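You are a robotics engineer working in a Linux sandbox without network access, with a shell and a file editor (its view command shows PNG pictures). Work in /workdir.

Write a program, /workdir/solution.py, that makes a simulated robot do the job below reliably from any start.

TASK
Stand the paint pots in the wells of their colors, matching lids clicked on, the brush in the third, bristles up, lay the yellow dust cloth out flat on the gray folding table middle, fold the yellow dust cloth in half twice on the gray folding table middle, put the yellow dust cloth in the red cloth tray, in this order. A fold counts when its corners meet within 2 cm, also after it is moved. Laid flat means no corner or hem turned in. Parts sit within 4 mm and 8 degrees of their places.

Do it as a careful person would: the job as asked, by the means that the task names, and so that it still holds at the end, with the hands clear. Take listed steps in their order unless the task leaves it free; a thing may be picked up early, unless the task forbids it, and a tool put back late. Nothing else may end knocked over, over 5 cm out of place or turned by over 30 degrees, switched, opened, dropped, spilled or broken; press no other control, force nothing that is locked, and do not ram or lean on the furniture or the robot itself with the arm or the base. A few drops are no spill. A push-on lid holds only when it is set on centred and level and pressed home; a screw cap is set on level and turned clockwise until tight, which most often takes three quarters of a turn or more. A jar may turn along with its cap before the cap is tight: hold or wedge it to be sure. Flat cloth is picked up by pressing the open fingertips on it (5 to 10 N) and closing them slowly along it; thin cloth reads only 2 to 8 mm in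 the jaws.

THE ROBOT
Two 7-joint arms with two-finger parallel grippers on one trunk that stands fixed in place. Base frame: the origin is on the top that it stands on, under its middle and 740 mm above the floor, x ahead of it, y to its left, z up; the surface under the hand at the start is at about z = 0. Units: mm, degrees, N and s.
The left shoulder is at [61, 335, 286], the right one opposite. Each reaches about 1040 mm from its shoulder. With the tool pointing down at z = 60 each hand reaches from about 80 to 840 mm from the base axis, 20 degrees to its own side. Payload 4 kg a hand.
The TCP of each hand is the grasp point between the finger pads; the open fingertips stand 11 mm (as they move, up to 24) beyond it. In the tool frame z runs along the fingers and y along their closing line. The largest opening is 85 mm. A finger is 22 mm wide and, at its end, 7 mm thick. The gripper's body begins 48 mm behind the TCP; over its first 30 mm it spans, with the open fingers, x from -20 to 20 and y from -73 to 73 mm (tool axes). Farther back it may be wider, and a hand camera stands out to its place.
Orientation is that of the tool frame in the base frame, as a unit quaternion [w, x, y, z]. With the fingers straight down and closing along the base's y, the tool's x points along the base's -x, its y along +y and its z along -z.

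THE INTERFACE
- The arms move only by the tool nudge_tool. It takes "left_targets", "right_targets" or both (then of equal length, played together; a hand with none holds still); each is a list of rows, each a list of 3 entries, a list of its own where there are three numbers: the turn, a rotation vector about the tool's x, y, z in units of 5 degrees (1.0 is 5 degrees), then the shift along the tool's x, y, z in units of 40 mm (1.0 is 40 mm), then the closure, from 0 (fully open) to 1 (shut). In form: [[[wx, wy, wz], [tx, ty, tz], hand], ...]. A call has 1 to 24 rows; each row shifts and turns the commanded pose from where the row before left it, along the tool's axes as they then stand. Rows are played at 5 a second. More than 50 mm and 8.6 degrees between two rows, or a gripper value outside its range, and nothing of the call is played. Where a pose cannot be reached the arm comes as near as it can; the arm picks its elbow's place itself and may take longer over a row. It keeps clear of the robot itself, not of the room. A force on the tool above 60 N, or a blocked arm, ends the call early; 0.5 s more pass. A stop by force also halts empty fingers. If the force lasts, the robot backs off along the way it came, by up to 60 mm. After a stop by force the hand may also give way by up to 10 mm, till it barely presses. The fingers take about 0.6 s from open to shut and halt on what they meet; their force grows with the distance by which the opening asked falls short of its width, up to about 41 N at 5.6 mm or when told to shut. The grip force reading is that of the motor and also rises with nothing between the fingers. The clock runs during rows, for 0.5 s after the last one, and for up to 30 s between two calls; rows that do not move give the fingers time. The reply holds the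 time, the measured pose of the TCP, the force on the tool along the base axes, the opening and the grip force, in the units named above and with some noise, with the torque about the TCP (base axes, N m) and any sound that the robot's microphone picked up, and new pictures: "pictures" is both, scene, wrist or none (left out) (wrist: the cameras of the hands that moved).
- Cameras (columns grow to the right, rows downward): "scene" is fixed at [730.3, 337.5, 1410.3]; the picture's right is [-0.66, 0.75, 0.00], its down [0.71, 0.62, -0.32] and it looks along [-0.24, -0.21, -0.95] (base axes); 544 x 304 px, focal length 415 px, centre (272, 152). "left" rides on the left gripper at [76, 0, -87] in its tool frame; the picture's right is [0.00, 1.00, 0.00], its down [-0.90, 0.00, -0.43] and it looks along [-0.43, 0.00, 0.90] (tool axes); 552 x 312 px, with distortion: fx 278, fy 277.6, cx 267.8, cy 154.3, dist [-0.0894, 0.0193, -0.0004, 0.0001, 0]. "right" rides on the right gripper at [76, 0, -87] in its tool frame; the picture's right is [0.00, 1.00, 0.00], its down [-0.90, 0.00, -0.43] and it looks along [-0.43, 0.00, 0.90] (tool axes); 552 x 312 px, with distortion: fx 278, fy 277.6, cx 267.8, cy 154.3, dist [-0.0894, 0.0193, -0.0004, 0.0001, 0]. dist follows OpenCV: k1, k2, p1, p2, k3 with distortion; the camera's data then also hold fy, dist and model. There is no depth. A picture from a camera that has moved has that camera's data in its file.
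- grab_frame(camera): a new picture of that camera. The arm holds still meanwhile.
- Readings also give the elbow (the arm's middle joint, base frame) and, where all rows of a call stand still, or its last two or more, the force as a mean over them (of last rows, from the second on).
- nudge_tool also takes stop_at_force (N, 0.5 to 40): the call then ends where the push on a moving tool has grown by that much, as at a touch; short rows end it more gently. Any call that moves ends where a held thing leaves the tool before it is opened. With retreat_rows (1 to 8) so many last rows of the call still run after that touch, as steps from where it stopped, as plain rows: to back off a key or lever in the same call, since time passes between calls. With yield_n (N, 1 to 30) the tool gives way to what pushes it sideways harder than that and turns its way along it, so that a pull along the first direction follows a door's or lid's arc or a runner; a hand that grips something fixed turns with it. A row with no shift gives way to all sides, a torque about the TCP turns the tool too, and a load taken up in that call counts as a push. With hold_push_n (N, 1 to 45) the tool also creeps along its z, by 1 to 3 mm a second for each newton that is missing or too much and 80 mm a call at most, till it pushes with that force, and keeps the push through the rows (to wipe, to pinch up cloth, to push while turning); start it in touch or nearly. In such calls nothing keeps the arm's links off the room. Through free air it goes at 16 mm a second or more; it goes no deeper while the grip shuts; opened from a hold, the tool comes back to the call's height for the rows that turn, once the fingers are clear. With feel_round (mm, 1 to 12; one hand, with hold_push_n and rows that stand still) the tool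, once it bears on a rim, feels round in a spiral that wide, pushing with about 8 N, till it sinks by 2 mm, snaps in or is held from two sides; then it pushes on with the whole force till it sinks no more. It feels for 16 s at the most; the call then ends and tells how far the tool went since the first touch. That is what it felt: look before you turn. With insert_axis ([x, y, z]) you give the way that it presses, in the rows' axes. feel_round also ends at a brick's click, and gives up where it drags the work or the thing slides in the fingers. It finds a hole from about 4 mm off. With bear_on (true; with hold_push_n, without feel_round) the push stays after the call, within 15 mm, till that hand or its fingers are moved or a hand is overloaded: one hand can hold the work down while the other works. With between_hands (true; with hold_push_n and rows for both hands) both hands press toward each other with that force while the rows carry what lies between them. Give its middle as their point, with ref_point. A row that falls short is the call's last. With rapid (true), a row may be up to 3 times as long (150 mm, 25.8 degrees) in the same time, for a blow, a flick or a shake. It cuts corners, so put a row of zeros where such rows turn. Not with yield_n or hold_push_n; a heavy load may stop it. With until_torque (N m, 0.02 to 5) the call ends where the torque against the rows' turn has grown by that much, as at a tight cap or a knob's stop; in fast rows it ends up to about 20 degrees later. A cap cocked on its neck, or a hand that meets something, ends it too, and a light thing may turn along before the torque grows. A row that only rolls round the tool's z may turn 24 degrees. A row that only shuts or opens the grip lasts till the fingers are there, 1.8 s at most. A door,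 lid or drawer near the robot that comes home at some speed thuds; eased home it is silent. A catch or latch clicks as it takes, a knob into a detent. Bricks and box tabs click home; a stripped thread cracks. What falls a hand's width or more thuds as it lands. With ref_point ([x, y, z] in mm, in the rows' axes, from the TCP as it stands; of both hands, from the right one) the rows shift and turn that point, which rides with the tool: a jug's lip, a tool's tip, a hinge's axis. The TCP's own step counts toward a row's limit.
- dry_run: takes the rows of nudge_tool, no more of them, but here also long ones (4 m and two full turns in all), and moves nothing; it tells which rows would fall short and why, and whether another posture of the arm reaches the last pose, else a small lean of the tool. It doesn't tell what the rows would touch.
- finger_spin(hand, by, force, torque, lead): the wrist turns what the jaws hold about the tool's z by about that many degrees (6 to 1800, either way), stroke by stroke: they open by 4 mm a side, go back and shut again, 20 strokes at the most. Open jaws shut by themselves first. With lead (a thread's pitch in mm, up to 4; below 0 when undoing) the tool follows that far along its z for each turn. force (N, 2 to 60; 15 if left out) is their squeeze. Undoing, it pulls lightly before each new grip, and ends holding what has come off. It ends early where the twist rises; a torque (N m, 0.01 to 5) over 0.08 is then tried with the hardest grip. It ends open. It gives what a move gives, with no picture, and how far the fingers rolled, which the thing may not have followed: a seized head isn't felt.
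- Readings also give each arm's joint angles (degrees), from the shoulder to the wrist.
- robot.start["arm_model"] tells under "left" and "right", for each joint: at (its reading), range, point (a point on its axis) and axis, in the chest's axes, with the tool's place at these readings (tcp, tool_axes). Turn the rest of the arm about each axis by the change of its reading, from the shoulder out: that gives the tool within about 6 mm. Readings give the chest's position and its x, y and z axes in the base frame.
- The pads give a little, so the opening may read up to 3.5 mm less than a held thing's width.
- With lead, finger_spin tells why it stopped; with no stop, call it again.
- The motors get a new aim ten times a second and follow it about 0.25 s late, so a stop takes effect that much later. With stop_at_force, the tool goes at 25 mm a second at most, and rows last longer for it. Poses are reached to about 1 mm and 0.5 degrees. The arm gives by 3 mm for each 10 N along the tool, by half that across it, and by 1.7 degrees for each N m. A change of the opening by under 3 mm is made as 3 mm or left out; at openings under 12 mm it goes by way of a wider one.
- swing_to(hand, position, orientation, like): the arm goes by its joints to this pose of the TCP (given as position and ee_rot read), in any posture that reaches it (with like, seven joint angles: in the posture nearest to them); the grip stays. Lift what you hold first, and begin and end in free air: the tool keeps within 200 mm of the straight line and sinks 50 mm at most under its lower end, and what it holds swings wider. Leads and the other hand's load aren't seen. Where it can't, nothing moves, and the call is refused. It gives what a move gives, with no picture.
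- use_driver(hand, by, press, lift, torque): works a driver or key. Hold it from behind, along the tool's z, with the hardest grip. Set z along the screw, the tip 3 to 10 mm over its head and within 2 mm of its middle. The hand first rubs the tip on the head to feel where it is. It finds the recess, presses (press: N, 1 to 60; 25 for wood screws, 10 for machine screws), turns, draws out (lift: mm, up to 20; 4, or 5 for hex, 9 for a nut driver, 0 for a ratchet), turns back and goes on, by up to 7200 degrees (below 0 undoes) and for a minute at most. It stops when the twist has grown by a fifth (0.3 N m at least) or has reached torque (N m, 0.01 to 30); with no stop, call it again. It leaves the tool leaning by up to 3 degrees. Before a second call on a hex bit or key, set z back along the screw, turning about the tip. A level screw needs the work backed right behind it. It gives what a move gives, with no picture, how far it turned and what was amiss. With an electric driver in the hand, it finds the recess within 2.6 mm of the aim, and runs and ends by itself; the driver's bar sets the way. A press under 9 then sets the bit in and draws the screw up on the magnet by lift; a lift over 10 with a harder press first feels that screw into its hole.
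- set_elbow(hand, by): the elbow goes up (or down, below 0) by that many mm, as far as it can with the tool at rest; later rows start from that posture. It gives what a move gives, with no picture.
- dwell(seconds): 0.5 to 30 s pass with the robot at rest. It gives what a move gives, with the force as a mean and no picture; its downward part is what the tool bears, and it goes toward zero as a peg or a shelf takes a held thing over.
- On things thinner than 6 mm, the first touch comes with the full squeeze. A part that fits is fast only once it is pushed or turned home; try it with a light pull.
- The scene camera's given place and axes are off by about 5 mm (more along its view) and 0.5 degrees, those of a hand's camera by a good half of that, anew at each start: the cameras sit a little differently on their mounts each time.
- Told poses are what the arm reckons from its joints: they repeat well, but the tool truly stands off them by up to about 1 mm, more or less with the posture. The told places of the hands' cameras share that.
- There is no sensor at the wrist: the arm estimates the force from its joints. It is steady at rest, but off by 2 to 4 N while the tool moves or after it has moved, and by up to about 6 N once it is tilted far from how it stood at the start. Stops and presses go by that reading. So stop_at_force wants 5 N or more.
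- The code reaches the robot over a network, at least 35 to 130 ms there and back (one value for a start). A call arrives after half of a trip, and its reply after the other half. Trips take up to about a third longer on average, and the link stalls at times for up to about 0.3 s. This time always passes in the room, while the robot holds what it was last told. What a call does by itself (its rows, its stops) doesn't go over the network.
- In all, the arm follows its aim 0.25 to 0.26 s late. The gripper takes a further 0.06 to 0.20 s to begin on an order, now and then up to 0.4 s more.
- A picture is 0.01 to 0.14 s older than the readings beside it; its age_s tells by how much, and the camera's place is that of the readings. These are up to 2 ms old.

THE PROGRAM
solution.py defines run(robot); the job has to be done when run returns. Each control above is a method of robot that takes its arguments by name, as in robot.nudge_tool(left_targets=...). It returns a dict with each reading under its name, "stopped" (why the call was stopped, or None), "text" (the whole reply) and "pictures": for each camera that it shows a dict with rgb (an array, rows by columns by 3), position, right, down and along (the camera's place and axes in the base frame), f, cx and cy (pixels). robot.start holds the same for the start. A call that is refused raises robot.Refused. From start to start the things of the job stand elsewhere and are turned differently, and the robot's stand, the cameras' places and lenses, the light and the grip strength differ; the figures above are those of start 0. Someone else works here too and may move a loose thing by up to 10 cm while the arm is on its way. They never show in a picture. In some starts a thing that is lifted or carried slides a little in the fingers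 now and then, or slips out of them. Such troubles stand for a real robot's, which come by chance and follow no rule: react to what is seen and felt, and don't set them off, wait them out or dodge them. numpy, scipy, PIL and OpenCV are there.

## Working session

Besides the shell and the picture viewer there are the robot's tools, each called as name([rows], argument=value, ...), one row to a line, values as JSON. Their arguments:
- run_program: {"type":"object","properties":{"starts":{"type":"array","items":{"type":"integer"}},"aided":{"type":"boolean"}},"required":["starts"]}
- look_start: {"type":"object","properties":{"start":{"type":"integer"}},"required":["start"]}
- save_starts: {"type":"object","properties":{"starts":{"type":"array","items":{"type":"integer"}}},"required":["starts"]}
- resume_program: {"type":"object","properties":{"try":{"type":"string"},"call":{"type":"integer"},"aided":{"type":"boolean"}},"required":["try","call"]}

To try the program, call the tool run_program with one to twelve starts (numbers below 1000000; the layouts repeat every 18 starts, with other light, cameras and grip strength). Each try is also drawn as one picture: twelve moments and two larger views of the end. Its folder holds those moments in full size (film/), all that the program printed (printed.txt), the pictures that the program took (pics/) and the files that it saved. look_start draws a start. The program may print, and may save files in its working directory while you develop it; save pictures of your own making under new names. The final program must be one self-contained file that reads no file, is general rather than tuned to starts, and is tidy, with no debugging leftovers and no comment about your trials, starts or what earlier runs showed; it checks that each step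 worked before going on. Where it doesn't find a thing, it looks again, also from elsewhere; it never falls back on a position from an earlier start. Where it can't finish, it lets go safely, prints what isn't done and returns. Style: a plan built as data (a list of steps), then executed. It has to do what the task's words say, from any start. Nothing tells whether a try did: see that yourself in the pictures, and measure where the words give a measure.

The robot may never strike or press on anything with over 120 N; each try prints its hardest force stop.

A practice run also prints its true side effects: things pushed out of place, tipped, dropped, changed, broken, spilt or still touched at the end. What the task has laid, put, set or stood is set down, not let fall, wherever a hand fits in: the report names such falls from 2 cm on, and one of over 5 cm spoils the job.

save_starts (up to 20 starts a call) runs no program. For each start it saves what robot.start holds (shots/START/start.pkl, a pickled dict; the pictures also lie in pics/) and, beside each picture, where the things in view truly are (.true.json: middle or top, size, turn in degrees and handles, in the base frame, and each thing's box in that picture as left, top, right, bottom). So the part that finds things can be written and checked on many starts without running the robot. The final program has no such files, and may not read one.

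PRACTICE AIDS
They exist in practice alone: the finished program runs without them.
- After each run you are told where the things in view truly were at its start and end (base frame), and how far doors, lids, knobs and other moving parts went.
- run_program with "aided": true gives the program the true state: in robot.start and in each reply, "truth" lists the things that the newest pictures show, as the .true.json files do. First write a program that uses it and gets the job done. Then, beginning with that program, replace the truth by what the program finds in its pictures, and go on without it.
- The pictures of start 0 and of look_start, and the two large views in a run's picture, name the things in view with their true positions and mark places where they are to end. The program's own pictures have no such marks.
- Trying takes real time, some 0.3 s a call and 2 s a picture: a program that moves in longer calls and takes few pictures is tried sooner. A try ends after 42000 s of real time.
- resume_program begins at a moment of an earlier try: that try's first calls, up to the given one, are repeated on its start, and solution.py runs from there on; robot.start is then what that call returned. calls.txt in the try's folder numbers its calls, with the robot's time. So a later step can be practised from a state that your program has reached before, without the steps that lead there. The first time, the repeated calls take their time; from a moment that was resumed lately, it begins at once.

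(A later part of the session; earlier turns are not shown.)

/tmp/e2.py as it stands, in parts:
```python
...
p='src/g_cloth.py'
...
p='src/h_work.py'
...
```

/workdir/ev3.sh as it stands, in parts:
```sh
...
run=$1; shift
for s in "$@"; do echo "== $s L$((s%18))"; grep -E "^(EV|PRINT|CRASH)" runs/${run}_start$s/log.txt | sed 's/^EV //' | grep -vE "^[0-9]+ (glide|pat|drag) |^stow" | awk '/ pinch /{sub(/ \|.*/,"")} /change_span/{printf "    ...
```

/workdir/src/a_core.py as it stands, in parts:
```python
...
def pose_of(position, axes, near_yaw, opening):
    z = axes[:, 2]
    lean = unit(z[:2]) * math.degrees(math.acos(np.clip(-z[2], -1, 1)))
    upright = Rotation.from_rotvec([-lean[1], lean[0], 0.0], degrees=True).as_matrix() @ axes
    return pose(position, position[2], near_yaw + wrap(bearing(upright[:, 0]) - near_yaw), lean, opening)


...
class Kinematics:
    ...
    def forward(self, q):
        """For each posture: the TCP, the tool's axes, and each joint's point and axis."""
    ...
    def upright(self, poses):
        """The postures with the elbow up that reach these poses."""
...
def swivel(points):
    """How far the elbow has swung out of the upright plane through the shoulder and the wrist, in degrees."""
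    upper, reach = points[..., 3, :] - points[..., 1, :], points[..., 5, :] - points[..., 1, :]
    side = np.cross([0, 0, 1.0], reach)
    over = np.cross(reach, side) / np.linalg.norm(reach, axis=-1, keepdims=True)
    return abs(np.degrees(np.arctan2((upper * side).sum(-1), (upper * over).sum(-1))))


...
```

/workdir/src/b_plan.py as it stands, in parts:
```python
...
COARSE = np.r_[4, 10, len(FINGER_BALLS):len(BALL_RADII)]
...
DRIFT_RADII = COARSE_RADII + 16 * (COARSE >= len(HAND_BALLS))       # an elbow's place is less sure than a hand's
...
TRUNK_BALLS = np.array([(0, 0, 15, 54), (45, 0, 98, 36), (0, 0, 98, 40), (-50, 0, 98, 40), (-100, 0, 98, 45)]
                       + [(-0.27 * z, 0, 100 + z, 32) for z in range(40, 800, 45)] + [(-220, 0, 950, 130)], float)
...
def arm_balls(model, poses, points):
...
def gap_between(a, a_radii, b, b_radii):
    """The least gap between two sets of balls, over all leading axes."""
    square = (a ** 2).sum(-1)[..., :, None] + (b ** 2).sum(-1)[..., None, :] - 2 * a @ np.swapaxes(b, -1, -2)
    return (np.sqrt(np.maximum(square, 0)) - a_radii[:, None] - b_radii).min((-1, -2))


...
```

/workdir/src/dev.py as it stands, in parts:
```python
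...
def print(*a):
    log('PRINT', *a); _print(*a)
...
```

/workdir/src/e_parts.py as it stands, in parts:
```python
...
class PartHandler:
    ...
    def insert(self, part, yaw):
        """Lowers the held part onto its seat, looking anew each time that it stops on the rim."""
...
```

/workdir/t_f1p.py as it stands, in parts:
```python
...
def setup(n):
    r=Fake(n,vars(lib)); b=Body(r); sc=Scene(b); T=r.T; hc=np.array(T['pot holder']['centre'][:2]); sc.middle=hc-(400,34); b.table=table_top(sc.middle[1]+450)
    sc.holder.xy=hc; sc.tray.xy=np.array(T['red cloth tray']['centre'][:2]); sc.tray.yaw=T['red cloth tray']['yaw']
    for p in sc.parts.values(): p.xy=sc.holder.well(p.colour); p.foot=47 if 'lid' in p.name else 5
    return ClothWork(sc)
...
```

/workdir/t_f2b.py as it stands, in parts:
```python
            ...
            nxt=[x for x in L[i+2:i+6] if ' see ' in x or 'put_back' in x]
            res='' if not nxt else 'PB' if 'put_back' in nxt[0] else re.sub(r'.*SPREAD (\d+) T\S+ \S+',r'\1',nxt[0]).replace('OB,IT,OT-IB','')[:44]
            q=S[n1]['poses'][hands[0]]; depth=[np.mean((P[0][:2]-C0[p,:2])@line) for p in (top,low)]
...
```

```bash
cd /workdir && for d in runs/028_start* runs/030_start*; do grep -E "^(EV|PRINT)" $d/log.txt | grep -E "SPREAD|put the cloth|ALL DONE" | grep -vE " (glide|wings) " | sed -E "s/^EV //; s/ open [0-9.]+ top/ t/; s/OB,IT,OT-IB //" | awk -v d=${d#runs/} '!/^stow/ || /SPREAD/ {print d, $0}' | grep -v " stow " | cut -c1-150; done
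```

```text
028_start100 655 see [171,132,160,146] w3.0 c11.3 | n68 t 34 z [1,4,6,6] SPREAD 24 T[2, 3] [[7,-6],[-1,1],[22,-8]]
028_start100 665 see [172,130,157,146] w2.3 c10.5 | n70 t 34 z [1,4,6,6] SPREAD 24 T[2, 3] [[7,-6],[-1,1],[22,-8]]
028_start100 678 pinch [2.3] r o36 3@83 span 0 cost 0 at [280  98] c105 | n71 t 41 z [1,4,6,7] SPREAD 33 T[2, 3] [[6,-7],[-1,1],[31,-9]]
028_start101 351 see [167,137,171,139] w1.4 c8.3 | n49 t 24 z [1,1,4,8] SPREAD 13 T[0, 1] [[6,-5],[-5,-4],[-4,-1]]
028_start101 377 see [169,131,169,144] w1.4 c4.0 | n51 t 26 z [-2,1,3,7] SPREAD 14 T[0, 1]
028_start101 392 see [166,131,171,144] w1.3 c4.3 | n52 t 26 z [-9,-2,-2,3] SPREAD 16 T[0, 1]
028_start101 411 gapes False 0.069 | n56 t 252 z [245,246,252,251] SPREAD 16 T[0, 1] 
028_start101 428 see [172,142,167,134] w2.9 c9.3 | n59 t 33 z [5,6,10,13] SPREAD 15 T[0, 1]
028_start101 428 ALL DONE | n59 t 33 z [5,6,10,13] SPREAD 15 T[0, 1]
028_start101 435 see [169,142,169,133] w2.7 c9.3 | n61 t 33 z [5,6,10,13] SPREAD 15 T[0, 1]
028_start101 452 pinch [8.7] r o36 3@84 span 0 cost 0 at [260 152] c-90 | n62 t 32 z [5,6,8,12] SPREAD 19 T[0, 1]
028_start101 484 see [165,136,169,136] w3.4 c10.6 | n65 t 33 z [5,6,9,12] SPREAD 19 T[0, 1]
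028_start101 507 pinch [7.1 1.2] lr o40 3@132 1@75 span 243 cost 11 at [290 152] c-105 | n67 t 46 z [5,7,10,13] SPREAD 23 T[0, 1]
028_start101 522 see [169,129,165,134] w2.5 c10.3 | n68 t 33 z [5,7,10,11] SPREAD 31 T[0, 1]
028_start101 563 pinch [7.6 6.4] rl o40 0@109 1@107 span 225 cost 17 at [210  92] c-45 | n70 t 49 z [5,6,6,11] SPREAD 35 T[0, 1]
028_start101 1193 see [173,146,170,140] w1.1 c3.7 | n111 t 21 z [1,7,9,8] SPREAD 17 T[0, 1] [[13,-8],[-2,-5],[3,-6]]
028_start103 879 see [176,139,164,151] w1.3 c10.0 | n95 t 24 z [5,4,5,7] SPREAD 22 T[0, 1] [[19,-11],[14,-1],[20,1]]
028_start103 888 see [177,138,163,150] w1.4 c11.4 | n97 t 24 z [5,4,5,7] SPREAD 22 T[0, 1] [[19,-11],[14,-1],[20,1]]
028_start103 904 pinch [2.1] r o36 1@86 span 0 cost 0 at [240  78] c150 | n98 t 45 z [5,5,6,7] SPREAD 39 T[0, 1] [[17,-12],[15,-3],[33,20]]
028_start103 1173 see [173,131,163,148] w1.9 c6.5 | n119 t 30 z [4,5,4,5] SPREAD 17 T[0, 1] [[8,-1],[-7,8],[-2,7]]
028_start104 524 see [173,129,172,158] w7.1 c19.5 | n62 t 30 z [1,4,5,5] SPREAD 42 T[2, 3] [[10,-3],[-24,21],[-3,13]]
028_start104 533 see [173,125,170,158] w7.6 c20.8 | n64 t 30 z [1,4,5,5] SPREAD 42 T[2, 3] [[10,-3],[-24,21],[-3,13]]
028_start104 552 pinch [2.  1.6] lr o40 2@120 3@52 span 191 cost 10 at [270  70] c75 | n66 t 44 z [1,4,4,41] SPREAD 53 T[2, 3] [[14,-4],[-21,22],[17,1
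028_start104 847 see [164,141,172,161] w2.6 c7.4 | n86 t 23 z [1,1,5,6] SPREAD 35 T[2, 3] [[10,-4],[-17,7],[16,-5]]
028_start104 857 see [167,138,168,161] w1.4 c9.3 | n88 t 23 z [1,1,5,6] SPREAD 35 T[2, 3] [[10,-4],[-17,7],[16,-5]]
028_start104 870 pinch [2.] r o36 3@89 span 0 cost 1 at [240 100] c90 | n89 t 42 z [1,1,4,1] SPREAD 61 T[2, 3] [[9,-5],[-16,5],[42,-13]]
028_start106 679 see [167,143,161,145] w4.9 c5.9 | n67 t 39 z [1,1,3,24] SPREAD 50 T[2, 3] [[11,-6],[-1,5],[18,37]]
028_start106 705 see [168,140,161,145] w3.2 c5.5 | n69 t 33 z [-1,1,3,13] SPREAD 41 T[2, 3]
028_start106 721 see [166,140,161,146] w3.2 c5.9 | n70 t 33 z [-5,0,3,13] SPREAD 41 T[2, 3]
028_start106 PRINT put the cloth in the tray: the cloth does not lie folded in the tray
028_start107 370 see [166,135,172,142] w2.5 c7.2 | n48 t 27 z [2,3,9,9] SPREAD 11 T[0, 1] [[7,-3],[-1,0],[4,-1]]
028_start107 399 see [170,139,169,143] w1.9 c9.3 | n50 t 26 z [2,3,9,9] SPREAD 11 T[0, 1]
028_start107 414 see [169,138,170,143] w2.1 c9.2 | n51 t 26 z [-8,-1,5,5] SPREAD 15 T[0, 1]
028_start107 430 see [170,138,169,142] w2.0 c10.0 | n53 t 26 z [-10,-1,4,5] SPREAD 16 T[0, 1]
028_start107 448 see [169,138,169,142] w2.0 c9.7 | n55 t 26 z [-11,-2,3,4] SPREAD 16 T[0, 1]
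028_start107 468 gapes False 0.063 | n59 t 248 z [242,245,246,248] SPREAD 9 T[0, 1] 
028_start107 479 see [167,139,172,137] w1.8 c12.3 | n62 t 34 z [5,7,11,12] SPREAD 9 T[0, 1]
028_start107 PRINT put the cloth in the tray: the cloth does not lie folded in the tray
028_start107 486 see [170,138,170,135] w3.5 c12.6 | n64 t 34 z [5,7,11,12] SPREAD 9 T[0, 1]
028_start107 502 pinch [1.9] l o36 1@82 span 0 cost 0 at [280 100] c60 | n65 t 54 z [5,8,11,12] SPREAD 29 T[0, 1]
028_start109 598 see [168,142,164,139] w2.5 c3.1 | n69 t 22 z [1,4,5,9] SPREAD 17 T[2, 3] [[8,-4],[-4,-5],[-4,3]]
028_start109 626 see [170,143,164,141] w2.4 c3.1 | n71 t 22 z [-1,3,4,7] SPREAD 15 T[2, 3]
028_start109 640 see [168,143,164,140] w2.4 c2.5 | n72 t 22 z [-9,-1,-1,5] SPREAD 19 T[2, 3]
028_start109 660 gapes False 0.055 | n76 t 259 z [248,253,259,258] SPREAD 14 T[2, 3] 
028_start109 671 see [165,142,170,132] w2.2 c4.3 | n79 t 36 z [5,8,9,12] SPREAD 10 T[2, 3]
028_start109 671 ALL DONE | n79 t 36 z [5,8,9,12] SPREAD 10 T[2, 3]
028_start109 676 see [168,141,166,129] w1.8 c4.2 | n81 t 36 z [5,8,9,12] SPREAD 10 T[2, 3]
028_start109 691 pinch [8.3] l o36 2@82 span 0 cost 0 at [280 100] c60 | n82 t 37 z [5,7,8,14] SPREAD 21 T[2, 3]
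028_start109 974 see [167,141,169,137] w7.0 c4.6 | n103 t 33 z [1,1,1,3] SPREAD 20 T[2, 3] [[13,-2],[-3,3],[-6,4]]
028_start109 1002 see [168,143,168,137] w5.6 c6.8 | n105 t 32 z [-2,0,1,2] SPREAD 19 T[2, 3]
028_start109 1018 see [167,144,166,134] w6.0 c6.7 | n107 t 29 z [-5,-3,-2,-1] SPREAD 20 T[2, 3]
028_start109 1036 gapes True 0.090 | n111 t 254 z [245,252,251,254] SPREAD 22 T[2, 3] 
028_start109 PRINT put the cloth in the tray: a corner of the folded cloth is not in the fingers
028_start109 1060 see [145,112,152,137] w19.1 c37.0 | n113 t 57 z [54,49,47,45] SPREAD 36 T[2, 3]
028_start109 1108 pinch [4. 4.] lr o40 0@7 3@58 span 173 cost 11 at [250  70] c75 | n115 t 59 z [18,34,35,59] SPREAD 70 T[2, 3]
028_start97 568 see [170,145,169,144] w1.1 c5.4 | n62 t 19 z [1,1,2,3] SPREAD 10 T[0, 1] [[8,-6],[2,-2],[6,-5]]
028_start97 596 see [172,145,167,144] w1.2 c5.2 | n64 t 18 z [0,0,2,2] SPREAD 9 T[0, 1]
028_start97 614 see [170,144,168,144] w1.2 c5.6 | n66 t 18 z [-14,-6,-5,-5] SPREAD 12 T[0, 1]
028_start97 635 gapes False 0.063 | n70 t 266 z [255,263,264,266] SPREAD 13 T[0, 1] 
028_start97 648 see [166,138,171,141] w2.6 c5.9 | n73 t 23 z [5,5,8,8] SPREAD 10 T[0, 1]
028_start97 648 ALL DONE | n73 t 23 z [5,5,8,8] SPREAD 10 T[0, 1]
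028_start97 655 see [166,136,170,141] w2.5 c7.3 | n75 t 23 z [5,5,8,8] SPREAD 10 T[0, 1]
028_start97 673 pinch [1.9] r o36 1@84 span 0 cost 0 at [280 150] c90 | n76 t 47 z [5,6,8,12] SPREAD 25 T[0, 1]
028_start97 1052 see [166,143,170,143] w0.9 c2.6 | n104 t 19 z [1,1,2,4] SPREAD 18 T[0, 1] [[13,-3],[-5,-1],[-3,1]]
028_start97 1082 see [168,142,169,145] w1.6 c2.9 | n106 t 18 z [-1,-2,-1,1] SPREAD 17 T[0, 1]
028_start97 1098 see [167,142,169,145] w1.3 c5.1 | n107 t 18 z [-11,-6,-6,-3] SPREAD 18 T[0, 1]
028_start97 1127 gapes False 0.081 | n111 t 265 z [252,258,265,264] SPREAD 22 T[0, 1] 
028_start97 1140 see [167,140,170,145] w1.2 c5.6 | n114 t 20 z [5,5,6,9] SPREAD 12 T[0, 1]
028_start97 1140 ALL DONE | n114 t 20 z [5,5,6,9] SPREAD 12 T[0, 1]
028_start98 485 see [169,138,166,143] w1.2 c5.1 | n59 t 28 z [1,1,2,4] SPREAD 16 T[0, 1] [[13,-5],[-2,-8],[-2,-5]]
028_start98 513 see [172,140,166,143] w1.4 c3.5 | n61 t 19 z [0,1,0,2] SPREAD 16 T[0, 1]
028_start98 530 see [170,140,167,143] w2.3 c3.5 | n62 t 19 z [-9,-3,-4,-3] SPREAD 17 T[0, 1]
028_start98 548 gapes False 0.074 | n66 t 262 z [248,252,260,262] SPREAD 20 T[0, 1] 
028_start98 560 see [163,144,171,143] w1.6 c3.7 | n69 t 21 z [5,5,7,9] SPREAD 11 T[0, 1]
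028_start98 560 ALL DONE | n69 t 21 z [5,5,7,9] SPREAD 11 T[0, 1]
028_start98 568 see [165,141,168,142] w1.9 c4.8 | n71 t 21 z [5,5,7,9] SPREAD 11 T[0, 1]
028_start98 585 pinch [1.9] l o36 0@84 span 0 cost 1 at [280 102] c60 | n72 t 53 z [5,5,7,12] SPREAD 33 T[0, 1]
028_start98 984 see [168,141,169,143] w0.9 c4.8 | n104 t 19 z [2,1,3,4] SPREAD 13 T[0, 1] [[11,-6],[-1,-6],[-2,-5]]
028_start98 1012 see [170,143,168,143] w1.0 c5.3 | n106 t 18 z [1,0,2,4] SPREAD 13 T[0, 1]
028_start98 1028 see [164,142,167,144] w1.6 c5.0 | n107 t 18 z [-14,-9,-9,-5] SPREAD 16 T[0, 1]
028_start98 1047 gapes False 0.068 | n111 t 264 z [252,257,262,264] SPREAD 19 T[0, 1] 
028_start98 1059 see [170,140,171,144] w1.3 c3.6 | n114 t 22 z [7,6,7,11] SPREAD 14 T[0, 1]
028_start98 1059 ALL DONE | n114 t 22 z [7,6,7,11] SPREAD 14 T[0, 1]
028_start99 479 see [171,143,168,142] w1.5 c5.8 | n61 t 23 z [2,3,5,7] SPREAD 11 T[0, 1] [[8,-4],[-1,-9],[8,-7]]
028_start99 508 see [176,143,164,143] w2.1 c7.1 | n64 t 21 z [1,3,5,6] SPREAD 11 T[0, 1]
028_start99 527 see [176,142,165,143] w2.9 c7.0 | n66 t 21 z [-3,1,2,4] SPREAD 12 T[0, 1]
028_start99 546 gapes False 0.073 | n70 t 251 z [241,244,251,247] SPREAD 12 T[0, 1] 
028_start99 558 see [162,143,175,136] w2.8 c5.2 | n73 t 33 z [5,6,8,10] SPREAD 10 T[0, 1]
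028_start99 558 ALL DONE | n73 t 33 z [5,6,8,10] SPREAD 10 T[0, 1]
028_start99 564 see [166,142,173,132] w3.6 c7.0 | n75 t 33 z [5,6,8,10] SPREAD 10 T[0, 1]
028_start99 578 pinch [1.9] r o36 1@80 span 0 cost 0 at [240  50] c105 | n76 t 49 z [5,6,8,10] SPREAD 25 T[0, 1]
028_start99 965 see [169,139,172,147] w2.6 c8.9 | n104 t 27 z [1,1,7,19] SPREAD 24 T[0, 1] [[9,-5],[-2,3],[15,-2]]
028_start99 994 see [157,131,163,140] w3.8 c5.8 | n106 t 29 z [1,1,9,13] SPREAD 20 T[0, 1]
028_start99 PRINT put the cloth in the tray: the fingers missed the folded cloth
028_start99 1022 see [158,127,161,140] w2.2 c6.1 | n110 t 29 z [1,1,9,9] SPREAD 19 T[0, 1]
028_start99 1033 pinch [1.9] l o36 1@85 span 0 cost 1 at [260  50] c60 | n111 t 39 z [1,1,10,4] SPREAD 36 T[0, 1]
030_start124 734 see [168,144,171,133] w3.9 c8.9 | n68 t 30 z [1,1,2,5] SPREAD 15 T[2, 3] [[11,-3],[-4,-1],[-1,-1]]
030_start124 764 see [168,144,168,134] w2.4 c6.2 | n71 t 31 z [0,1,2,5] SPREAD 13 T[2, 3]
030_start124 780 see [168,145,167,134] w2.6 c5.9 | n73 t 30 z [-3,0,2,6] SPREAD 14 T[2, 3]
030_start124 817 see [168,131,169,141] w2.6 c6.1 | n79 t 32 z [5,8,10,12] SPREAD 11 T[2, 3]
030_start124 817 ALL DONE | n79 t 32 z [5,8,10,12] SPREAD 11 T[2, 3]
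030_start124 824 see [167,132,169,140] w2.9 c5.8 | n81 t 32 z [5,8,10,12] SPREAD 11 T[2, 3]
030_start124 838 pinch [0.] r o36 2@81 span 0 cost 1 at [260 100] c-105 | n82 t 30 z [5,7,9,11] SPREAD 10 T[2, 3]
030_start124 853 see [168,132,169,140] w2.7 c5.5 | n83 t 30 z [5,7,9,10] SPREAD 12 T[2, 3]
030_start124 866 pinch [2.] r o38 2@92 span 0 cost 1 at [260 100] c-105 | n84 t 38 z [5,9,10,14] SPREAD 19 T[2, 3]
030_start131 581 see [165,139,174,155] w0.9 c17.0 | n63 t 22 z [1,3,2,5] SPREAD 33 T[2, 3] [[27,-19],[18,-21],[23,-17]]
030_start131 591 see [167,138,174,156] w0.8 c17.9 | n65 t 22 z [1,3,2,5] SPREAD 33 T[2, 3] [[27,-19],[18,-21],[23,-17]]
030_start131 608 pinch [1.9] l o36 2@87 span 0 cost 0 at [280  50] c60 | n66 t 36 z [1,4,2,2] SPREAD 49 T[2, 3] [[27,-19],[23,-21],[43,-24]]
030_start136 365 see [169,127,164,161] w2.6 c13.4 | n48 t 30 z [3,2,2,6] SPREAD 31 T[0, 1] [[27,-16],[11,-11],[16,-1]]
030_start136 375 see [169,126,164,160] w3.1 c14.1 | n50 t 30 z [3,2,2,6] SPREAD 31 T[0, 1] [[27,-16],[11,-11],[16,-1]]
030_start136 390 pinch [0.8] r o36 0@90 span 0 cost 0 at [280 102] c105 | n51 t 29 z [3,2,3,6] SPREAD 31 T[0, 1] [[27,-16],[12,-11],[16,-1]]
030_start136 407 see [173,125,165,160] w3.0 c14.2 | n52 t 29 z [4,2,2,6] SPREAD 31 T[0, 1] [[26,-16],[10,-12],[16,-1]]
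030_start136 422 pinch [0.] r o38 0@96 span 0 cost 0 at [280 102] c105 | n53 t 29 z [2,2,2,5] SPREAD 32 T[0, 1] [[27,-17],[11,-12],[21,-10]]
030_start136 440 see [174,125,166,161] w3.1 c13.0 | n54 t 29 z [3,2,2,6] SPREAD 31 T[0, 1] [[26,-16],[10,-12],[20,-10]]
030_start136 453 pinch [2.8] r o40 0@93 span 0 cost 0 at [280 102] c105 | n55 t 42 z [1,2,1,1] SPREAD 33 T[0, 1] [[25,-15],[18,-13],[28,-17]]
030_start137 420 see [182,136,163,144] w2.3 c12.1 | n54 t 28 z [1,2,3,8] SPREAD 24 T[0, 1] [[9,-5],[-4,13],[-6,12]]
030_start137 429 see [183,135,162,142] w1.9 c13.1 | n56 t 28 z [1,2,3,8] SPREAD 24 T[0, 1] [[9,-5],[-4,13],[-6,12]]
030_start137 442 pinch [2.1] r o36 0@89 span 0 cost 0 at [260 150] c90 | n57 t 42 z [1,1,2,7] SPREAD 21 T[0, 1] [[11,-5],[-3,11],[5,9]]
030_start139 406 see [177,140,170,167] w7.8 c10.3 | n49 t 20 z [1,1,5,7] SPREAD 35 T[0, 1] [[33,-11],[21,-1],[25,2]]
030_start139 416 see [178,139,168,166] w8.1 c12.0 | n51 t 20 z [1,1,5,7] SPREAD 35 T[0, 1] [[33,-11],[21,-1],[25,2]]
030_start139 429 pinch [0.8] r o36 0@88 span 0 cost 0 at [240  80] c150 | n52 t 27 z [1,1,5,7] SPREAD 36 T[0, 1] [[34,-11],[21,-1],[30,-1]]
030_start139 446 see [175,141,171,164] w9.1 c11.5 | n53 t 20 z [1,1,5,7] SPREAD 36 T[0, 1] [[33,-12],[22,-2],[26,0]]
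030_start139 461 pinch [1.5] r o38 0@94 span 0 cost 0 at [240  80] c150 | n54 t 38 z [1,1,5,7] SPREAD 36 T[0, 1] [[32,-14],[24,-1],[35,-5]]
030_start139 476 see [172,143,169,155] w8.5 c11.9 | n55 t 25 z [1,1,5,7] SPREAD 36 T[0, 1] [[33,-15],[25,-5],[33,-7]]
030_start139 491 pinch [3.5] r o40 1@83 span 0 cost 0 at [240  80] c150 | n56 t 41 z [1,1,2,7] SPREAD 46 T[0, 1] [[32,-14],[43,-18],[43,-3]]
```

```bash
cd /workdir && grep -n "leant on" runs/030_start126/log.txt | head; n=$(grep -n "leant on" runs/030_start126/log.txt | head -1 | cut -d: -f1); sed -n "$((n-22)),$((n+14))p" runs/030_start126/log.txt | cut -c1-210; grep -l "leant on\|blocked" runs/02[5-9]*/log.txt runs/030*/log.txt
```

```text
960:     TEXT ['the left forearm leant on something, up to 67 N', 'hardest press of base, trunk or arm so far: 66 N']
964:     TEXT ['the left forearm leant on something, up to 13 N', 'hardest press of base, trunk or arm so far: 66 N']
968:     TEXT ['the left forearm leant on something, up to 6 N', 'hardest press of base, trunk or arm so far: 66 N']
971:     TEXT ['the left forearm leant on something, up to 6 N', 'hardest press of base, trunk or arm so far: 66 N']
974:     TEXT ['the left forearm leant on something, up to 6 N', 'hardest press of base, trunk or arm so far: 66 N']
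977:     TEXT ['the left forearm leant on something, up to 6 N', 'hardest press of base, trunk or arm so far: 66 N']
980:     TEXT ['the left forearm leant on something, up to 7 N', 'hardest press of base, trunk or arm so far: 66 N']
983:     TEXT ['the left forearm leant on something, up to 5 N', 'hardest press of base, trunk or arm so far: 66 N']
986:     TEXT ['the left forearm leant on something, up to 9 N', 'hardest press of base, trunk or arm so far: 66 N']
     r 221.1 -28.7 362.7 -73.6 -0.4 0.2 2.0 | err 0.7 0.3 -0.3 -0.1 | F 0.0 3.5 1.1 | T -0.17 0.15 -0.01 | q 64 4 4 92 -1 84 -135
[866.3] play_out<_outed<hang rows 4 real 13  
     l 186.8 177.3 362.8 -98.3 0.2 -0.1 1.6 | err 0.6 0.1 -0.2 0.1 | F -0.9 -3.1 0.1 | T 0.32 -0.15 -0.16 | q 44 -16 -4 109 -1 87 50
     r 221.2 -30.6 362.5 -73.7 -0.4 0.3 2.0 | err 0.5 0.4 -0.5 -0.2 | F -1.1 4.2 1.2 | T 0.01 0.16 -0.01 | q 64 4 4 92 -1 84 -134
EV 866 change_span taut 211 gain 20 
[870.5] play_out<_outed<glide rows 18 real 52  
     l 125.6 285.4 334.8 0.2 -2.1 15.2 1.6 | err 0.2 0.8 -0.3 0.2 | F -0.3 -0.1 0.6 | T 0.04 0.28 -0.04 | q 12 -27 -23 120 2 95 -32
     r 337.7 284.1 333.9 -0.3 -1.6 15.9 1.6 | err 1.5 -0.3 -1.2 -0.3 | F -1.1 1.0 0.4 | T 0.11 -0.10 0.18 | q 59 44 -7 39 -3 84 -64
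[878.6] play_out<_outed<glide rows 19 real 89  
     l 129.9 -28.1 51.6 0.4 -11.4 -19.8 1.6 | err 0.6 -0.9 1.5 0.4 | F 0.7 0.8 -1.7 | T -0.23 0.25 -0.17 | q 38 37 -33 136 -12 -1 -52
     r 340.3 -23.5 48.4 0.0 -11.5 -27.5 1.6 | err 0.1 0.3 -0.4 0.0 | F -0.8 3.1 0.6 | T -0.18 -0.09 -0.23 | q 53 53 0 81 8 75 -57
SHOT 81 glide CLOTH [[357, -40, 15], [333, 168, 1], [66, 154, 1], [167, 31, 4]] open 0.58 top 50.0
EV 879 glide [1.6, 1.6] | n81 open 0.58 top 50 z [15,1,1,4] 03:203 12:267 01:210 23:159 02:350 13:215
[888.4] play_out<_outed<set_down rows 8 real 60  
     l 128.8 -27.0 30.6 -0.5 -9.4 -8.5 1.6 | err 2.9 6.3 0.7 -0.5 | F 0.4 0.6 3.0 | T -0.14 0.16 -0.10 | q 107 46 55 129 104 -50 -175
     r 338.3 -29.3 29.4 0.1 -4.6 -3.4 1.6 | err 2.0 2.7 -0.1 0.1 | F 0.4 1.8 1.6 | T -0.30 -0.18 0.04 | q 43 41 -5 107 4 37 -50
[889.8] bear_down<set_down<lay rows 4 real 14 {'hold_push_n': 9} 
     l 128.8 -26.5 29.6 -0.5 -9.4 -8.2 1.6 | err 0.3 -0.9 -1.0 0.0 | F 2.1 0.2 8.4 | T -0.20 0.12 -0.09 | q 107 46 55 129 104 -50 -175
     r 338.1 -29.2 27.7 0.1 -4.9 -3.4 1.6 | err 1.1 1.5 -1.7 -0.0 | F 1.9 0.3 9.1 | T 0.03 -0.26 -0.05 | q 42 41 -6 107 4 38 -50
[891.1] slide_jaws<set_down<lay rows 7 real 11 {'hold_push_n': 9} stopped in row 3 (left hand): the arm was blocked (forearm on the robot's body); the commanded pose is now the
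     l 131.2 -39.7 36.9 0.5 -9.8 -9.8 28.4 | err 2.8 26.2 11.2 0.9 | F -0.7 0.9 0.1 | T -0.15 0.09 -0.14 | q 108 48 59 128 103 -55 -176
     r 338.0 -37.0 26.6 0.1 -4.8 -3.6 28.1 | err 0.1 31.4 3.0 0.0 | F 0.4 1.7 1.1 | T -0.26 -0.00 0.05 | q 42 41 -5 108 4 37 -50
     TEXT ['the left forearm leant on something, up to 67 N', 'hardest press of base, trunk or arm so far: 66 N']
[892.7] play_out<_outed<set_down rows 4 real 10  stopped in row 1 (left hand): the arm was blocked (forearm on the robot's body); the commanded pose is now the
     l 131.3 -40.0 37.2 0.5 -9.9 -9.9 44.4 | err 0.1 -0.3 -99.7 0.0 | F -1.0 0.8 -0.3 | T -0.08 0.16 -0.14 | q 108 48 59 128 103 -55 -176
     r 337.9 -36.8 26.6 0.1 -4.8 -3.6 44.0 | err -0.1 0.2 -100.0 0.0 | F 0.4 1.7 0.9 | T -0.25 0.01 0.05 | q 42 41 -5 108 4 37 -50
     TEXT ['the left forearm leant on something, up to 13 N', 'hardest press of base, trunk or arm so far: 66 N']
PRINT lay the cloth out flat: the way is barred: stopped in row 1 (left hand): the arm was blocked (forearm on the robot's body); the commanded pose is now the measured one
[896.4] clear_away<execute<execute rows 6 real 23  
     l 131.2 -40.0 37.2 0.5 -9.9 -9.9 44.4 | err -0.1 0.0 -113.9 0.0 | F -1.2 0.7 -0.3 | T -0.07 0.20 -0.15 | q 108 48 59 128 103 -55 -176
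     TEXT ['the left forearm leant on something, up to 6 N', 'hardest press of base, trunk or arm so far: 66 N']
[898.4] clear_away<execute<execute rows 6 real 12  
     r 337.2 -36.8 151.7 0.1 -4.8 -3.4 44.0 | err -0.7 0.0 0.1 -0.0 | F 1.1 2.3 0.8 | T -0.27 -0.28 -0.14 | q 41 28 -6 102 2 56 -48
     TEXT ['the left forearm leant on something, up to 6 N', 'hardest press of base, trunk or arm so far: 66 N']
[900.1] travel<look<lay_flat rows 3 real 10  
     l 131.2 -40.0 37.2 0.5 -9.9 -9.9 44.4 | err 0.0 0.0 -113.9 0.0 | F -0.9 0.6 -0.1 | T -0.06 0.17 -0.15 | q 108 48 59 128 103 -55 -176
     TEXT ['the left forearm leant on something, up to 6 N', 'hardest press of base, trunk or arm so far: 66 N']
runs/025_start58/log.txt
runs/025_start77/log.txt
runs/026_start75/log.txt
runs/026_start76/log.txt
runs/027_start93/log.txt
runs/027_start94/log.txt
runs/028_start105/log.txt
runs/028_start106/log.txt
runs/028_start108/log.txt
runs/028_start109/log.txt
runs/030_start126/log.txt
```

```bash
cd /workdir && for s in 028_start105 028_start106 028_start108 028_start109 027_start93 027_start94; do echo "== $s"; n=$(grep -n "leant on\|blocked" runs/$s/log.txt | head -1 | cut -d: -f1); sed -n "$((n-6)),$((n+4))p" runs/$s/log.txt | cut -c1-190; grep -c "leant on" runs/$s/log.txt; done; echo; grep -E "^(PRINT|EV)" runs/030_start126/log.txt | tail -12 | cut -c1-170; grep -n -B3 -A3 "EV 8[3-6][0-9] pinch" runs/030_start126/log.txt | grep "EV" | cut -c1-150
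```

```text
== 028_start105
[806.4] bear_down<set_down<lay rows 4 real 21 {'hold_push_n': 9} 
     l 331.9 193.4 26.4 -90.2 -10.5 0.7 2.7 | err 0.6 0.2 -4.1 -0.2 | F -8.9 0.5 10.7 | T 0.08 -0.02 0.21 | q 8 38 -20 123 16 32 50
     r 92.9 191.5 26.4 0.3 -4.6 2.6 2.3 | err -1.4 2.3 -3.4 0.3 | F 8.9 -1.9 8.9 | T -0.02 0.33 0.03 | q 88 47 7 93 -16 39 -70
[808.4] slide_jaws<set_down<lay rows 7 real 25 {'hold_push_n': 9} 
     l 337.6 230.5 22.2 -90.2 -9.8 0.3 45.2 | err 6.2 -1.9 -0.2 -0.0 | F -0.2 -1.0 4.4 | T 0.34 -0.04 -0.01 | q 3 38 -19 125 18 29 54
     r 90.6 224.7 25.1 -0.6 -6.3 2.4 44.5 | err -2.1 -5.9 2.9 -0.9 | F 7.4 -10.1 10.4 | T -0.40 -0.75 0.74 | q 87 50 6 85 -16 44 -72
[809.7] play_out<_outed<set_down rows 4 real 12  stopped in row 4 (left hand): the arm was blocked (arm near the other arm); the commanded pose is now the meas
     l 336.1 231.0 48.8 -90.2 -10.3 0.4 44.1 | err -1.3 0.5 -72.1 0.1 | F -1.2 0.2 -0.2 | T 0.03 0.18 -0.11 | q 1 34 -22 124 16 34 56
     r 89.1 221.7 42.2 -0.7 -6.4 1.9 44.1 | err -1.1 -3.1 -79.5 -0.1 | F 0.1 -1.5 0.5 | T 0.19 0.01 -0.04 | q 87 49 7 85 -16 47 -72
PRINT lay the cloth out flat: the way is barred: stopped in row 4 (left hand): the arm was blocked (arm near the other arm); the commanded pose is now the measured one
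[811.5] clear_away<execute<execute rows 6 real 5  
0
== 028_start106
     r 357.5 -36.0 363.1 24.6 0.1 -0.1 3.1 | err 0.8 0.9 0.1 0.3 | F 2.0 4.2 2.4 | T 0.62 0.44 0.09 | q 37 15 -10 79 3 86 -22
     l 383.4 102.6 363.8 101.2 -0.3 -0.2 2.1 | err -0.3 -1.6 0.8 -0.4 | F -3.5 -7.6 -1.7 | T -0.22 -0.34 0.09 | q 57 12 28 84 -6 86 -130
EV 940 change_span taut 144 gain -47 
[952.6] play_out<_outed<glide rows 21 real 253  
     r 33.6 234.7 333.9 29.5 -6.9 -1.3 3.1 | err 6.0 -1.9 -1.9 -0.5 | F 8.8 5.9 4.3 | T 0.18 0.46 0.09 | q 81 40 -20 47 6 96 -67
     l 134.3 343.0 333.8 45.6 -25.4 -13.3 2.1 | err -1.7 0.2 0.7 0.6 | F -8.2 -11.5 0.7 | T -0.34 -0.06 0.06 | q 32 -17 40 119 0 101 -41
     TEXT ['the left upper arm leant on something, up to 7 N']
[960.1] play_out<_outed<glide rows 19 real 101  
     r 243.6 11.0 52.4 30.7 16.0 -5.2 3.1 | err -4.6 3.1 1.5 0.7 | F 9.0 7.8 1.6 | T 0.03 0.53 -0.01 | q 85 35 14 119 19 28 -59
     l 357.1 112.4 50.4 44.2 -8.1 -8.8 2.1 | err -2.5 1.4 -1.1 -0.8 | F -11.1 -8.0 -1.8 | T -0.23 -0.05 -0.13 | q 34 34 11 119 -32 35 -41
     TEXT ['the left upper arm leant on something, up to 10 N']
2
== 028_start108
[936.2] slide_jaws<set_down<lay rows 7 real 28 {'hold_push_n': 9} 
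     l 361.3 237.6 22.6 -90.2 -1.1 -5.1 44.8 | err 15.0 -5.2 -2.9 0.2 | F 1.4 -6.2 8.8 | T -0.01 -0.33 0.22 | q -1 36 -17 131 18 15 60
     r 102.6 231.7 24.6 180.0 -6.7 0.5 44.8 | err -14.3 -9.8 1.3 0.3 | F 5.6 -22.2 10.6 | T -1.34 0.43 0.26 | q 76 53 -11 80 3 48 95
[937.5] play_out<_outed<set_down rows 4 real 14  
     l 360.3 239.6 118.9 -89.9 -1.7 -4.9 44.5 | err -1.0 2.2 -1.2 0.3 | F 0.4 0.7 -1.3 | T -0.14 -0.04 0.23 | q -12 22 -30 125 9 36 66
     r 101.3 228.9 108.9 181.3 -6.1 1.4 43.6 | err -0.9 -2.8 -12.3 1.3 | F 5.3 -19.2 -13.8 | T -1.66 0.21 -0.30 | q 75 45 -13 79 4 56 95
     TEXT ['the left upper arm leant on something, up to 27 N']
[938.5] travel<see<g rows 1 real 3  stopped in row 1 (left hand): the arm was blocked; the commanded pose is now the measured one
     r 99.0 225.7 124.6 181.8 -6.0 1.9 44.5 | err -2.3 -3.2 -27.0 0.6 | F -0.9 0.1 -0.9 | T -0.01 -0.24 -0.07 | q 75 43 -13 79 3 57 96
     TEXT ['the left upper arm leant on something, up to 52 N', 'hardest press of base, trunk or arm so far: 38 N']
[943.9] go<travel<see rows 23 real 14  
2
== 028_start109
[1108.1] play_out<_outed<rise_to rows 2 real 16  
     l 342.2 174.1 48.4 37.2 -4.1 -2.8 4.0 | err -1.0 0.4 -1.5 0.1 | F 12.4 14.3 -5.1 | T -0.42 -1.74 0.67 | q 18 31 -9 127 1 25 -64
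     r 266.6 134.5 50.5 204.6 9.3 3.9 4.0 | err -1.1 -0.2 0.9 0.1 | F -12.2 -14.5 2.3 | T -0.68 -1.57 0.40 | q 65 42 -8 101 24 34 115
SHOT 114 pinch CLOTH [[339, 174, 35], [344, 176, 34], [348, 177, 18], [293, 163, 59]] open 0.13 top 59.0
SHOT 115 pinch CLOTH [[339, 174, 35], [344, 176, 34], [348, 177, 18], [293, 163, 59]] open 0.13 top 59.0
EV 1108 pinch [4. 4.] lr o40 0@7 3@58 span 173 cost 11 at [250  70] c75 | n115 open 0.13 top 59 z [18,34,35,59] SPREAD 70 T[2, 3]
[1112.7] play_out<_outed<hang rows 12 real 56  stopped in row 8 (left hand): the arm was blocked (hand on the other arm); the commanded pose is now the measu
     l 343.8 177.4 209.4 53.0 -4.8 -5.0 4.0 | err 3.6 2.8 -153.6 -24.8 | F -1.6 -1.9 -0.2 | T -0.12 0.26 -0.04 | q 18 11 -4 115 -7 57 -72
     r 272.1 135.9 212.7 203.5 8.3 5.7 3.5 | err 0.3 -1.5 -150.3 -2.8 | F 1.3 -1.3 0.8 | T -0.25 0.13 0.11 | q 103 34 55 92 -28 59 161
PRINT lay the cloth out flat: the way is barred: stopped in row 8 (left hand): the arm was blocked (hand on the other arm); the commanded pose is now the measured one
[1120.6] clear_away<execute<execute rows 34 real 101 {'stop_at_force': 8} 
1
== 027_start93
[477.1] play_out<_outed<set_down rows 7 real 58  
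     l 118.6 -79.1 29.5 -0.2 0.3 2.4 2.7 | err 0.1 -0.1 0.1 -0.2 | F 1.8 0.0 -0.7 | T -0.07 0.46 0.05 | q 110 46 43 112 -44 43 -41
     r 381.1 -79.8 28.6 0.5 -0.0 2.3 2.7 | err -0.4 -0.8 -0.8 0.5 | F -2.1 0.9 -0.3 | T -0.11 -0.26 0.10 | q 37 38 1 115 -6 26 -30
[478.4] set_down<lay<spread rows 4 real 11 {'hold_push_n': 9} 
     l 118.5 -79.6 25.7 -0.2 0.2 2.3 2.7 | err 0.0 -0.6 -3.7 -0.2 | F 3.1 1.8 9.9 | T 0.01 0.29 0.11 | q 110 46 42 112 -44 43 -41
     r 381.5 -79.4 25.8 0.5 0.1 2.4 2.7 | err 0.0 -0.4 -3.6 0.5 | F -3.8 -0.6 8.8 | T -0.12 -0.38 0.15 | q 37 38 1 115 -6 25 -30
[480.1] slide_jaws<set_down<lay rows 7 real 12 {'hold_push_n': 9} stopped in row 6 (left hand): the arm was blocked (forearm on the robot's body); the commanded pose is now the
     l 115.5 -117.0 28.9 -0.0 -0.8 1.0 44.5 | err -3.0 1.5 7.5 0.2 | F -1.1 0.0 -0.3 | T -0.01 0.44 -0.08 | q 109 48 41 105 -44 46 -44
     r 384.5 -108.1 23.7 0.5 0.2 2.6 43.3 | err 3.0 10.2 1.9 0.0 | F 1.3 0.0 2.3 | T 0.09 -0.36 -0.14 | q 33 38 0 118 -6 23 -27
     TEXT ['the left forearm leant on something, up to 67 N', 'hardest press of base, trunk or arm so far: 66 N']
[483.2] play_out<_outed<set_down rows 4 real 16  
1
== 027_start94
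[303.2] set_down<lay<spread rows 4 real 16 {'hold_push_n': 9} 
     l 353.4 244.1 26.3 -0.5 -4.8 2.4 2.7 | err -0.2 0.6 -2.5 -0.0 | F -10.3 0.7 8.7 | T -0.10 -0.09 -0.16 | q 153 -53 118 129 67 51 -82
     r 190.1 248.3 27.8 0.8 -2.1 3.0 2.3 | err -0.1 0.7 -3.6 0.1 | F 9.3 -3.6 6.7 | T 0.29 0.39 -0.15 | q 75 53 -2 76 -2 48 -74
[305.3] slide_jaws<set_down<lay rows 7 real 18 {'hold_push_n': 9} 
     l 359.5 282.0 24.1 -0.1 -3.7 1.8 44.5 | err 6.3 -1.2 1.5 0.3 | F 0.4 -1.3 9.1 | T 0.02 0.06 -0.09 | q 146 -53 119 131 70 49 -78
     r 188.5 286.2 25.2 0.2 -2.5 2.4 44.5 | err -1.5 -1.2 0.9 -0.6 | F -3.1 -3.7 5.2 | T 0.06 0.43 -0.07 | q 76 58 -1 65 -2 55 -75
     TEXT ['the left upper arm leant on something, up to 26 N']
[307.0] play_out<_outed<set_down rows 4 real 8  stopped in row 4 (left hand): the arm was blocked (upper arm on the other arm); the commanded pose is now the 
     l 359.0 283.7 117.2 0.2 -3.6 2.2 44.1 | err -0.3 1.6 -4.2 0.3 | F -1.3 2.4 -0.1 | T -0.28 0.25 -0.18 | q 137 -43 103 127 51 60 -65
     r 173.3 261.4 50.0 1.1 -4.1 -3.4 44.1 | err -15.1 -24.9 -73.6 0.9 | F -0.2 0.2 0.8 | T 0.12 0.11 -0.09 | q 77 57 -1 63 -2 64 -75
     TEXT ['the left upper arm leant on something, up to 66 N', 'hardest press of base, trunk or arm so far: 64 N']
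3

EV 1047 see [327,275,317,270] w3.3 c11.6 | n92 open 0.97 top 15 z [3,1,1,1] 03:313 12:319 01:272 23:257
EV 1064 pinch [2.8 2.8] lr o40 0@35 1@34 span 243 cost 13 at [230 102] c-60 | n94 open 0.87 top 41 z [6,9,1,1] 03:270 12:289 01:275 23:258
EV 1073 change_span taut 261 gain 18 
EV 1086 glide [2.8, 2.8] | n95 open 0.88 top 43 z [17,19,1,1] 03:289 12:294 01:278 23:267
EV 1111 see [331,276,333,268] w3.2 c4.3 | n97 open 1.0 top 10 z [3,1,1,1] 03:331 12:335 01:277 23:267
EV 1111 smooth_corners  
EV 1136 pinch F1 [2.8 2.4] rl o46  span 242 cost 5 at [240  72] c-15 
EV 1136 wings [[[141,143],[144,148]],[[143,144],[142,145]]] | n99 open 0.88 top 41 z [3,1,1,1] 03:289 12:290 01:277 23:269 
EV 1139 change_span taut 242 gain 0 
EV 1144 glide [2.4, 2.4] | n100 open 0.5 top 31 z [1,1,3,3] 03:8 12:4
EV 1172 see [277,170,272,168] w4.8 c5.7 | n101 open 0.51 top 14 z [1,1,3,3] 03:9 12:3
EV CAP
908:EV 849 pinch [1.6 2. ] lr o40 3@59 0@34 span 191 cost 15 at [230  72] c-90 | n80 open 0.42 top 62 z [13,1,1,1] 01:56 23:55
```

```bash
cd /workdir && cat > /tmp/t_sw.py <<'E'
import sys; sys.path.insert(0,'/workdir')
from t_f1p import *
W=setup(126); b=W.body; L=b.left
print(L.model.limits)
for q in ([12,-27,-23,120,2,95,-32],[38,37,-33,136,-12,-1,-52],[107,46,55,129,104,-50,-175],[108,48,59,128,103,-55,-176],[110,46,42,112,-44,43,-41],[109,48,41,105,-44,46,-44]):
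    q=np.radians([q]); t,A,pts,ax=L.model.forward(q); p=pose_of(t[0],A[0],0,2)
    balls=arm_balls(L.model,p[None],pts)[:,COARSE]
    print(p.round(),'swivel',swivel(pts).round(),'elbow',pts[0,3].round(),'wrist',pts[0,5].round(),'gap',gap_between(balls,DRIFT_RADII,TRUNK_BALLS[:,:3],TRUNK_BALLS[:,3]).round(), 'upright',np.degrees(L.model.upright(p[None])).round())
E
python3 /tmp/t_sw.py
```

```text
[[-175.  175.]
 [-126.  126.]
 [-175.  175.]
 [   2.  145.]
 [-175.  175.]
 [-117.  117.]
 [-175.  175.]]
[125. 288. 334.   0.  -2.  16.   2.] swivel [28.] elbow [-128.  376.  660.] wrist [135. 205. 632.] gap [214.] upright [[ 60. -23.   1. 121.   7.  97. -60.]]
[130. -24.  50.   1. -12. -19.   2.] swivel [20.] elbow [261. 181. 624.] wrist [191.  78. 335.] gap [25.] upright [[ 38.  37. -33. 136.   1.  -1. -65.]]
[128. -26.  30.  -1.  -9.  -8.   2.] swivel [36.] elbow [-22.  35. 574.] wrist [178.  17. 333.] gap [6.] upright [[ 56.  36. -17. 127.  -6.  13. -63.]]
[131. -34.  34.   1. -10.  -9.   2.] swivel [39.] elbow [-30.  26. 563.] wrist [186.  14. 335.] gap [-6.] upright [[ 54.  36. -19. 126.  -7.  14. -63.]]
[116. -73.  25.  -0.  -0.   3.   2.] swivel [28.] elbow [-38.  40. 575.] wrist [117. -89. 335.] gap [-5.] upright [[ 82.  40.   0. 111.   0.  32. -82.]]
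[ 111. -118.   27.   -0.   -1.    1.    2.] swivel [29.] elbow [-36.  29. 564.] wrist [ 117. -124.  337.] gap [-11.] upright [[ 82.  42.  -1. 104.  -1.  35. -82.]]
```

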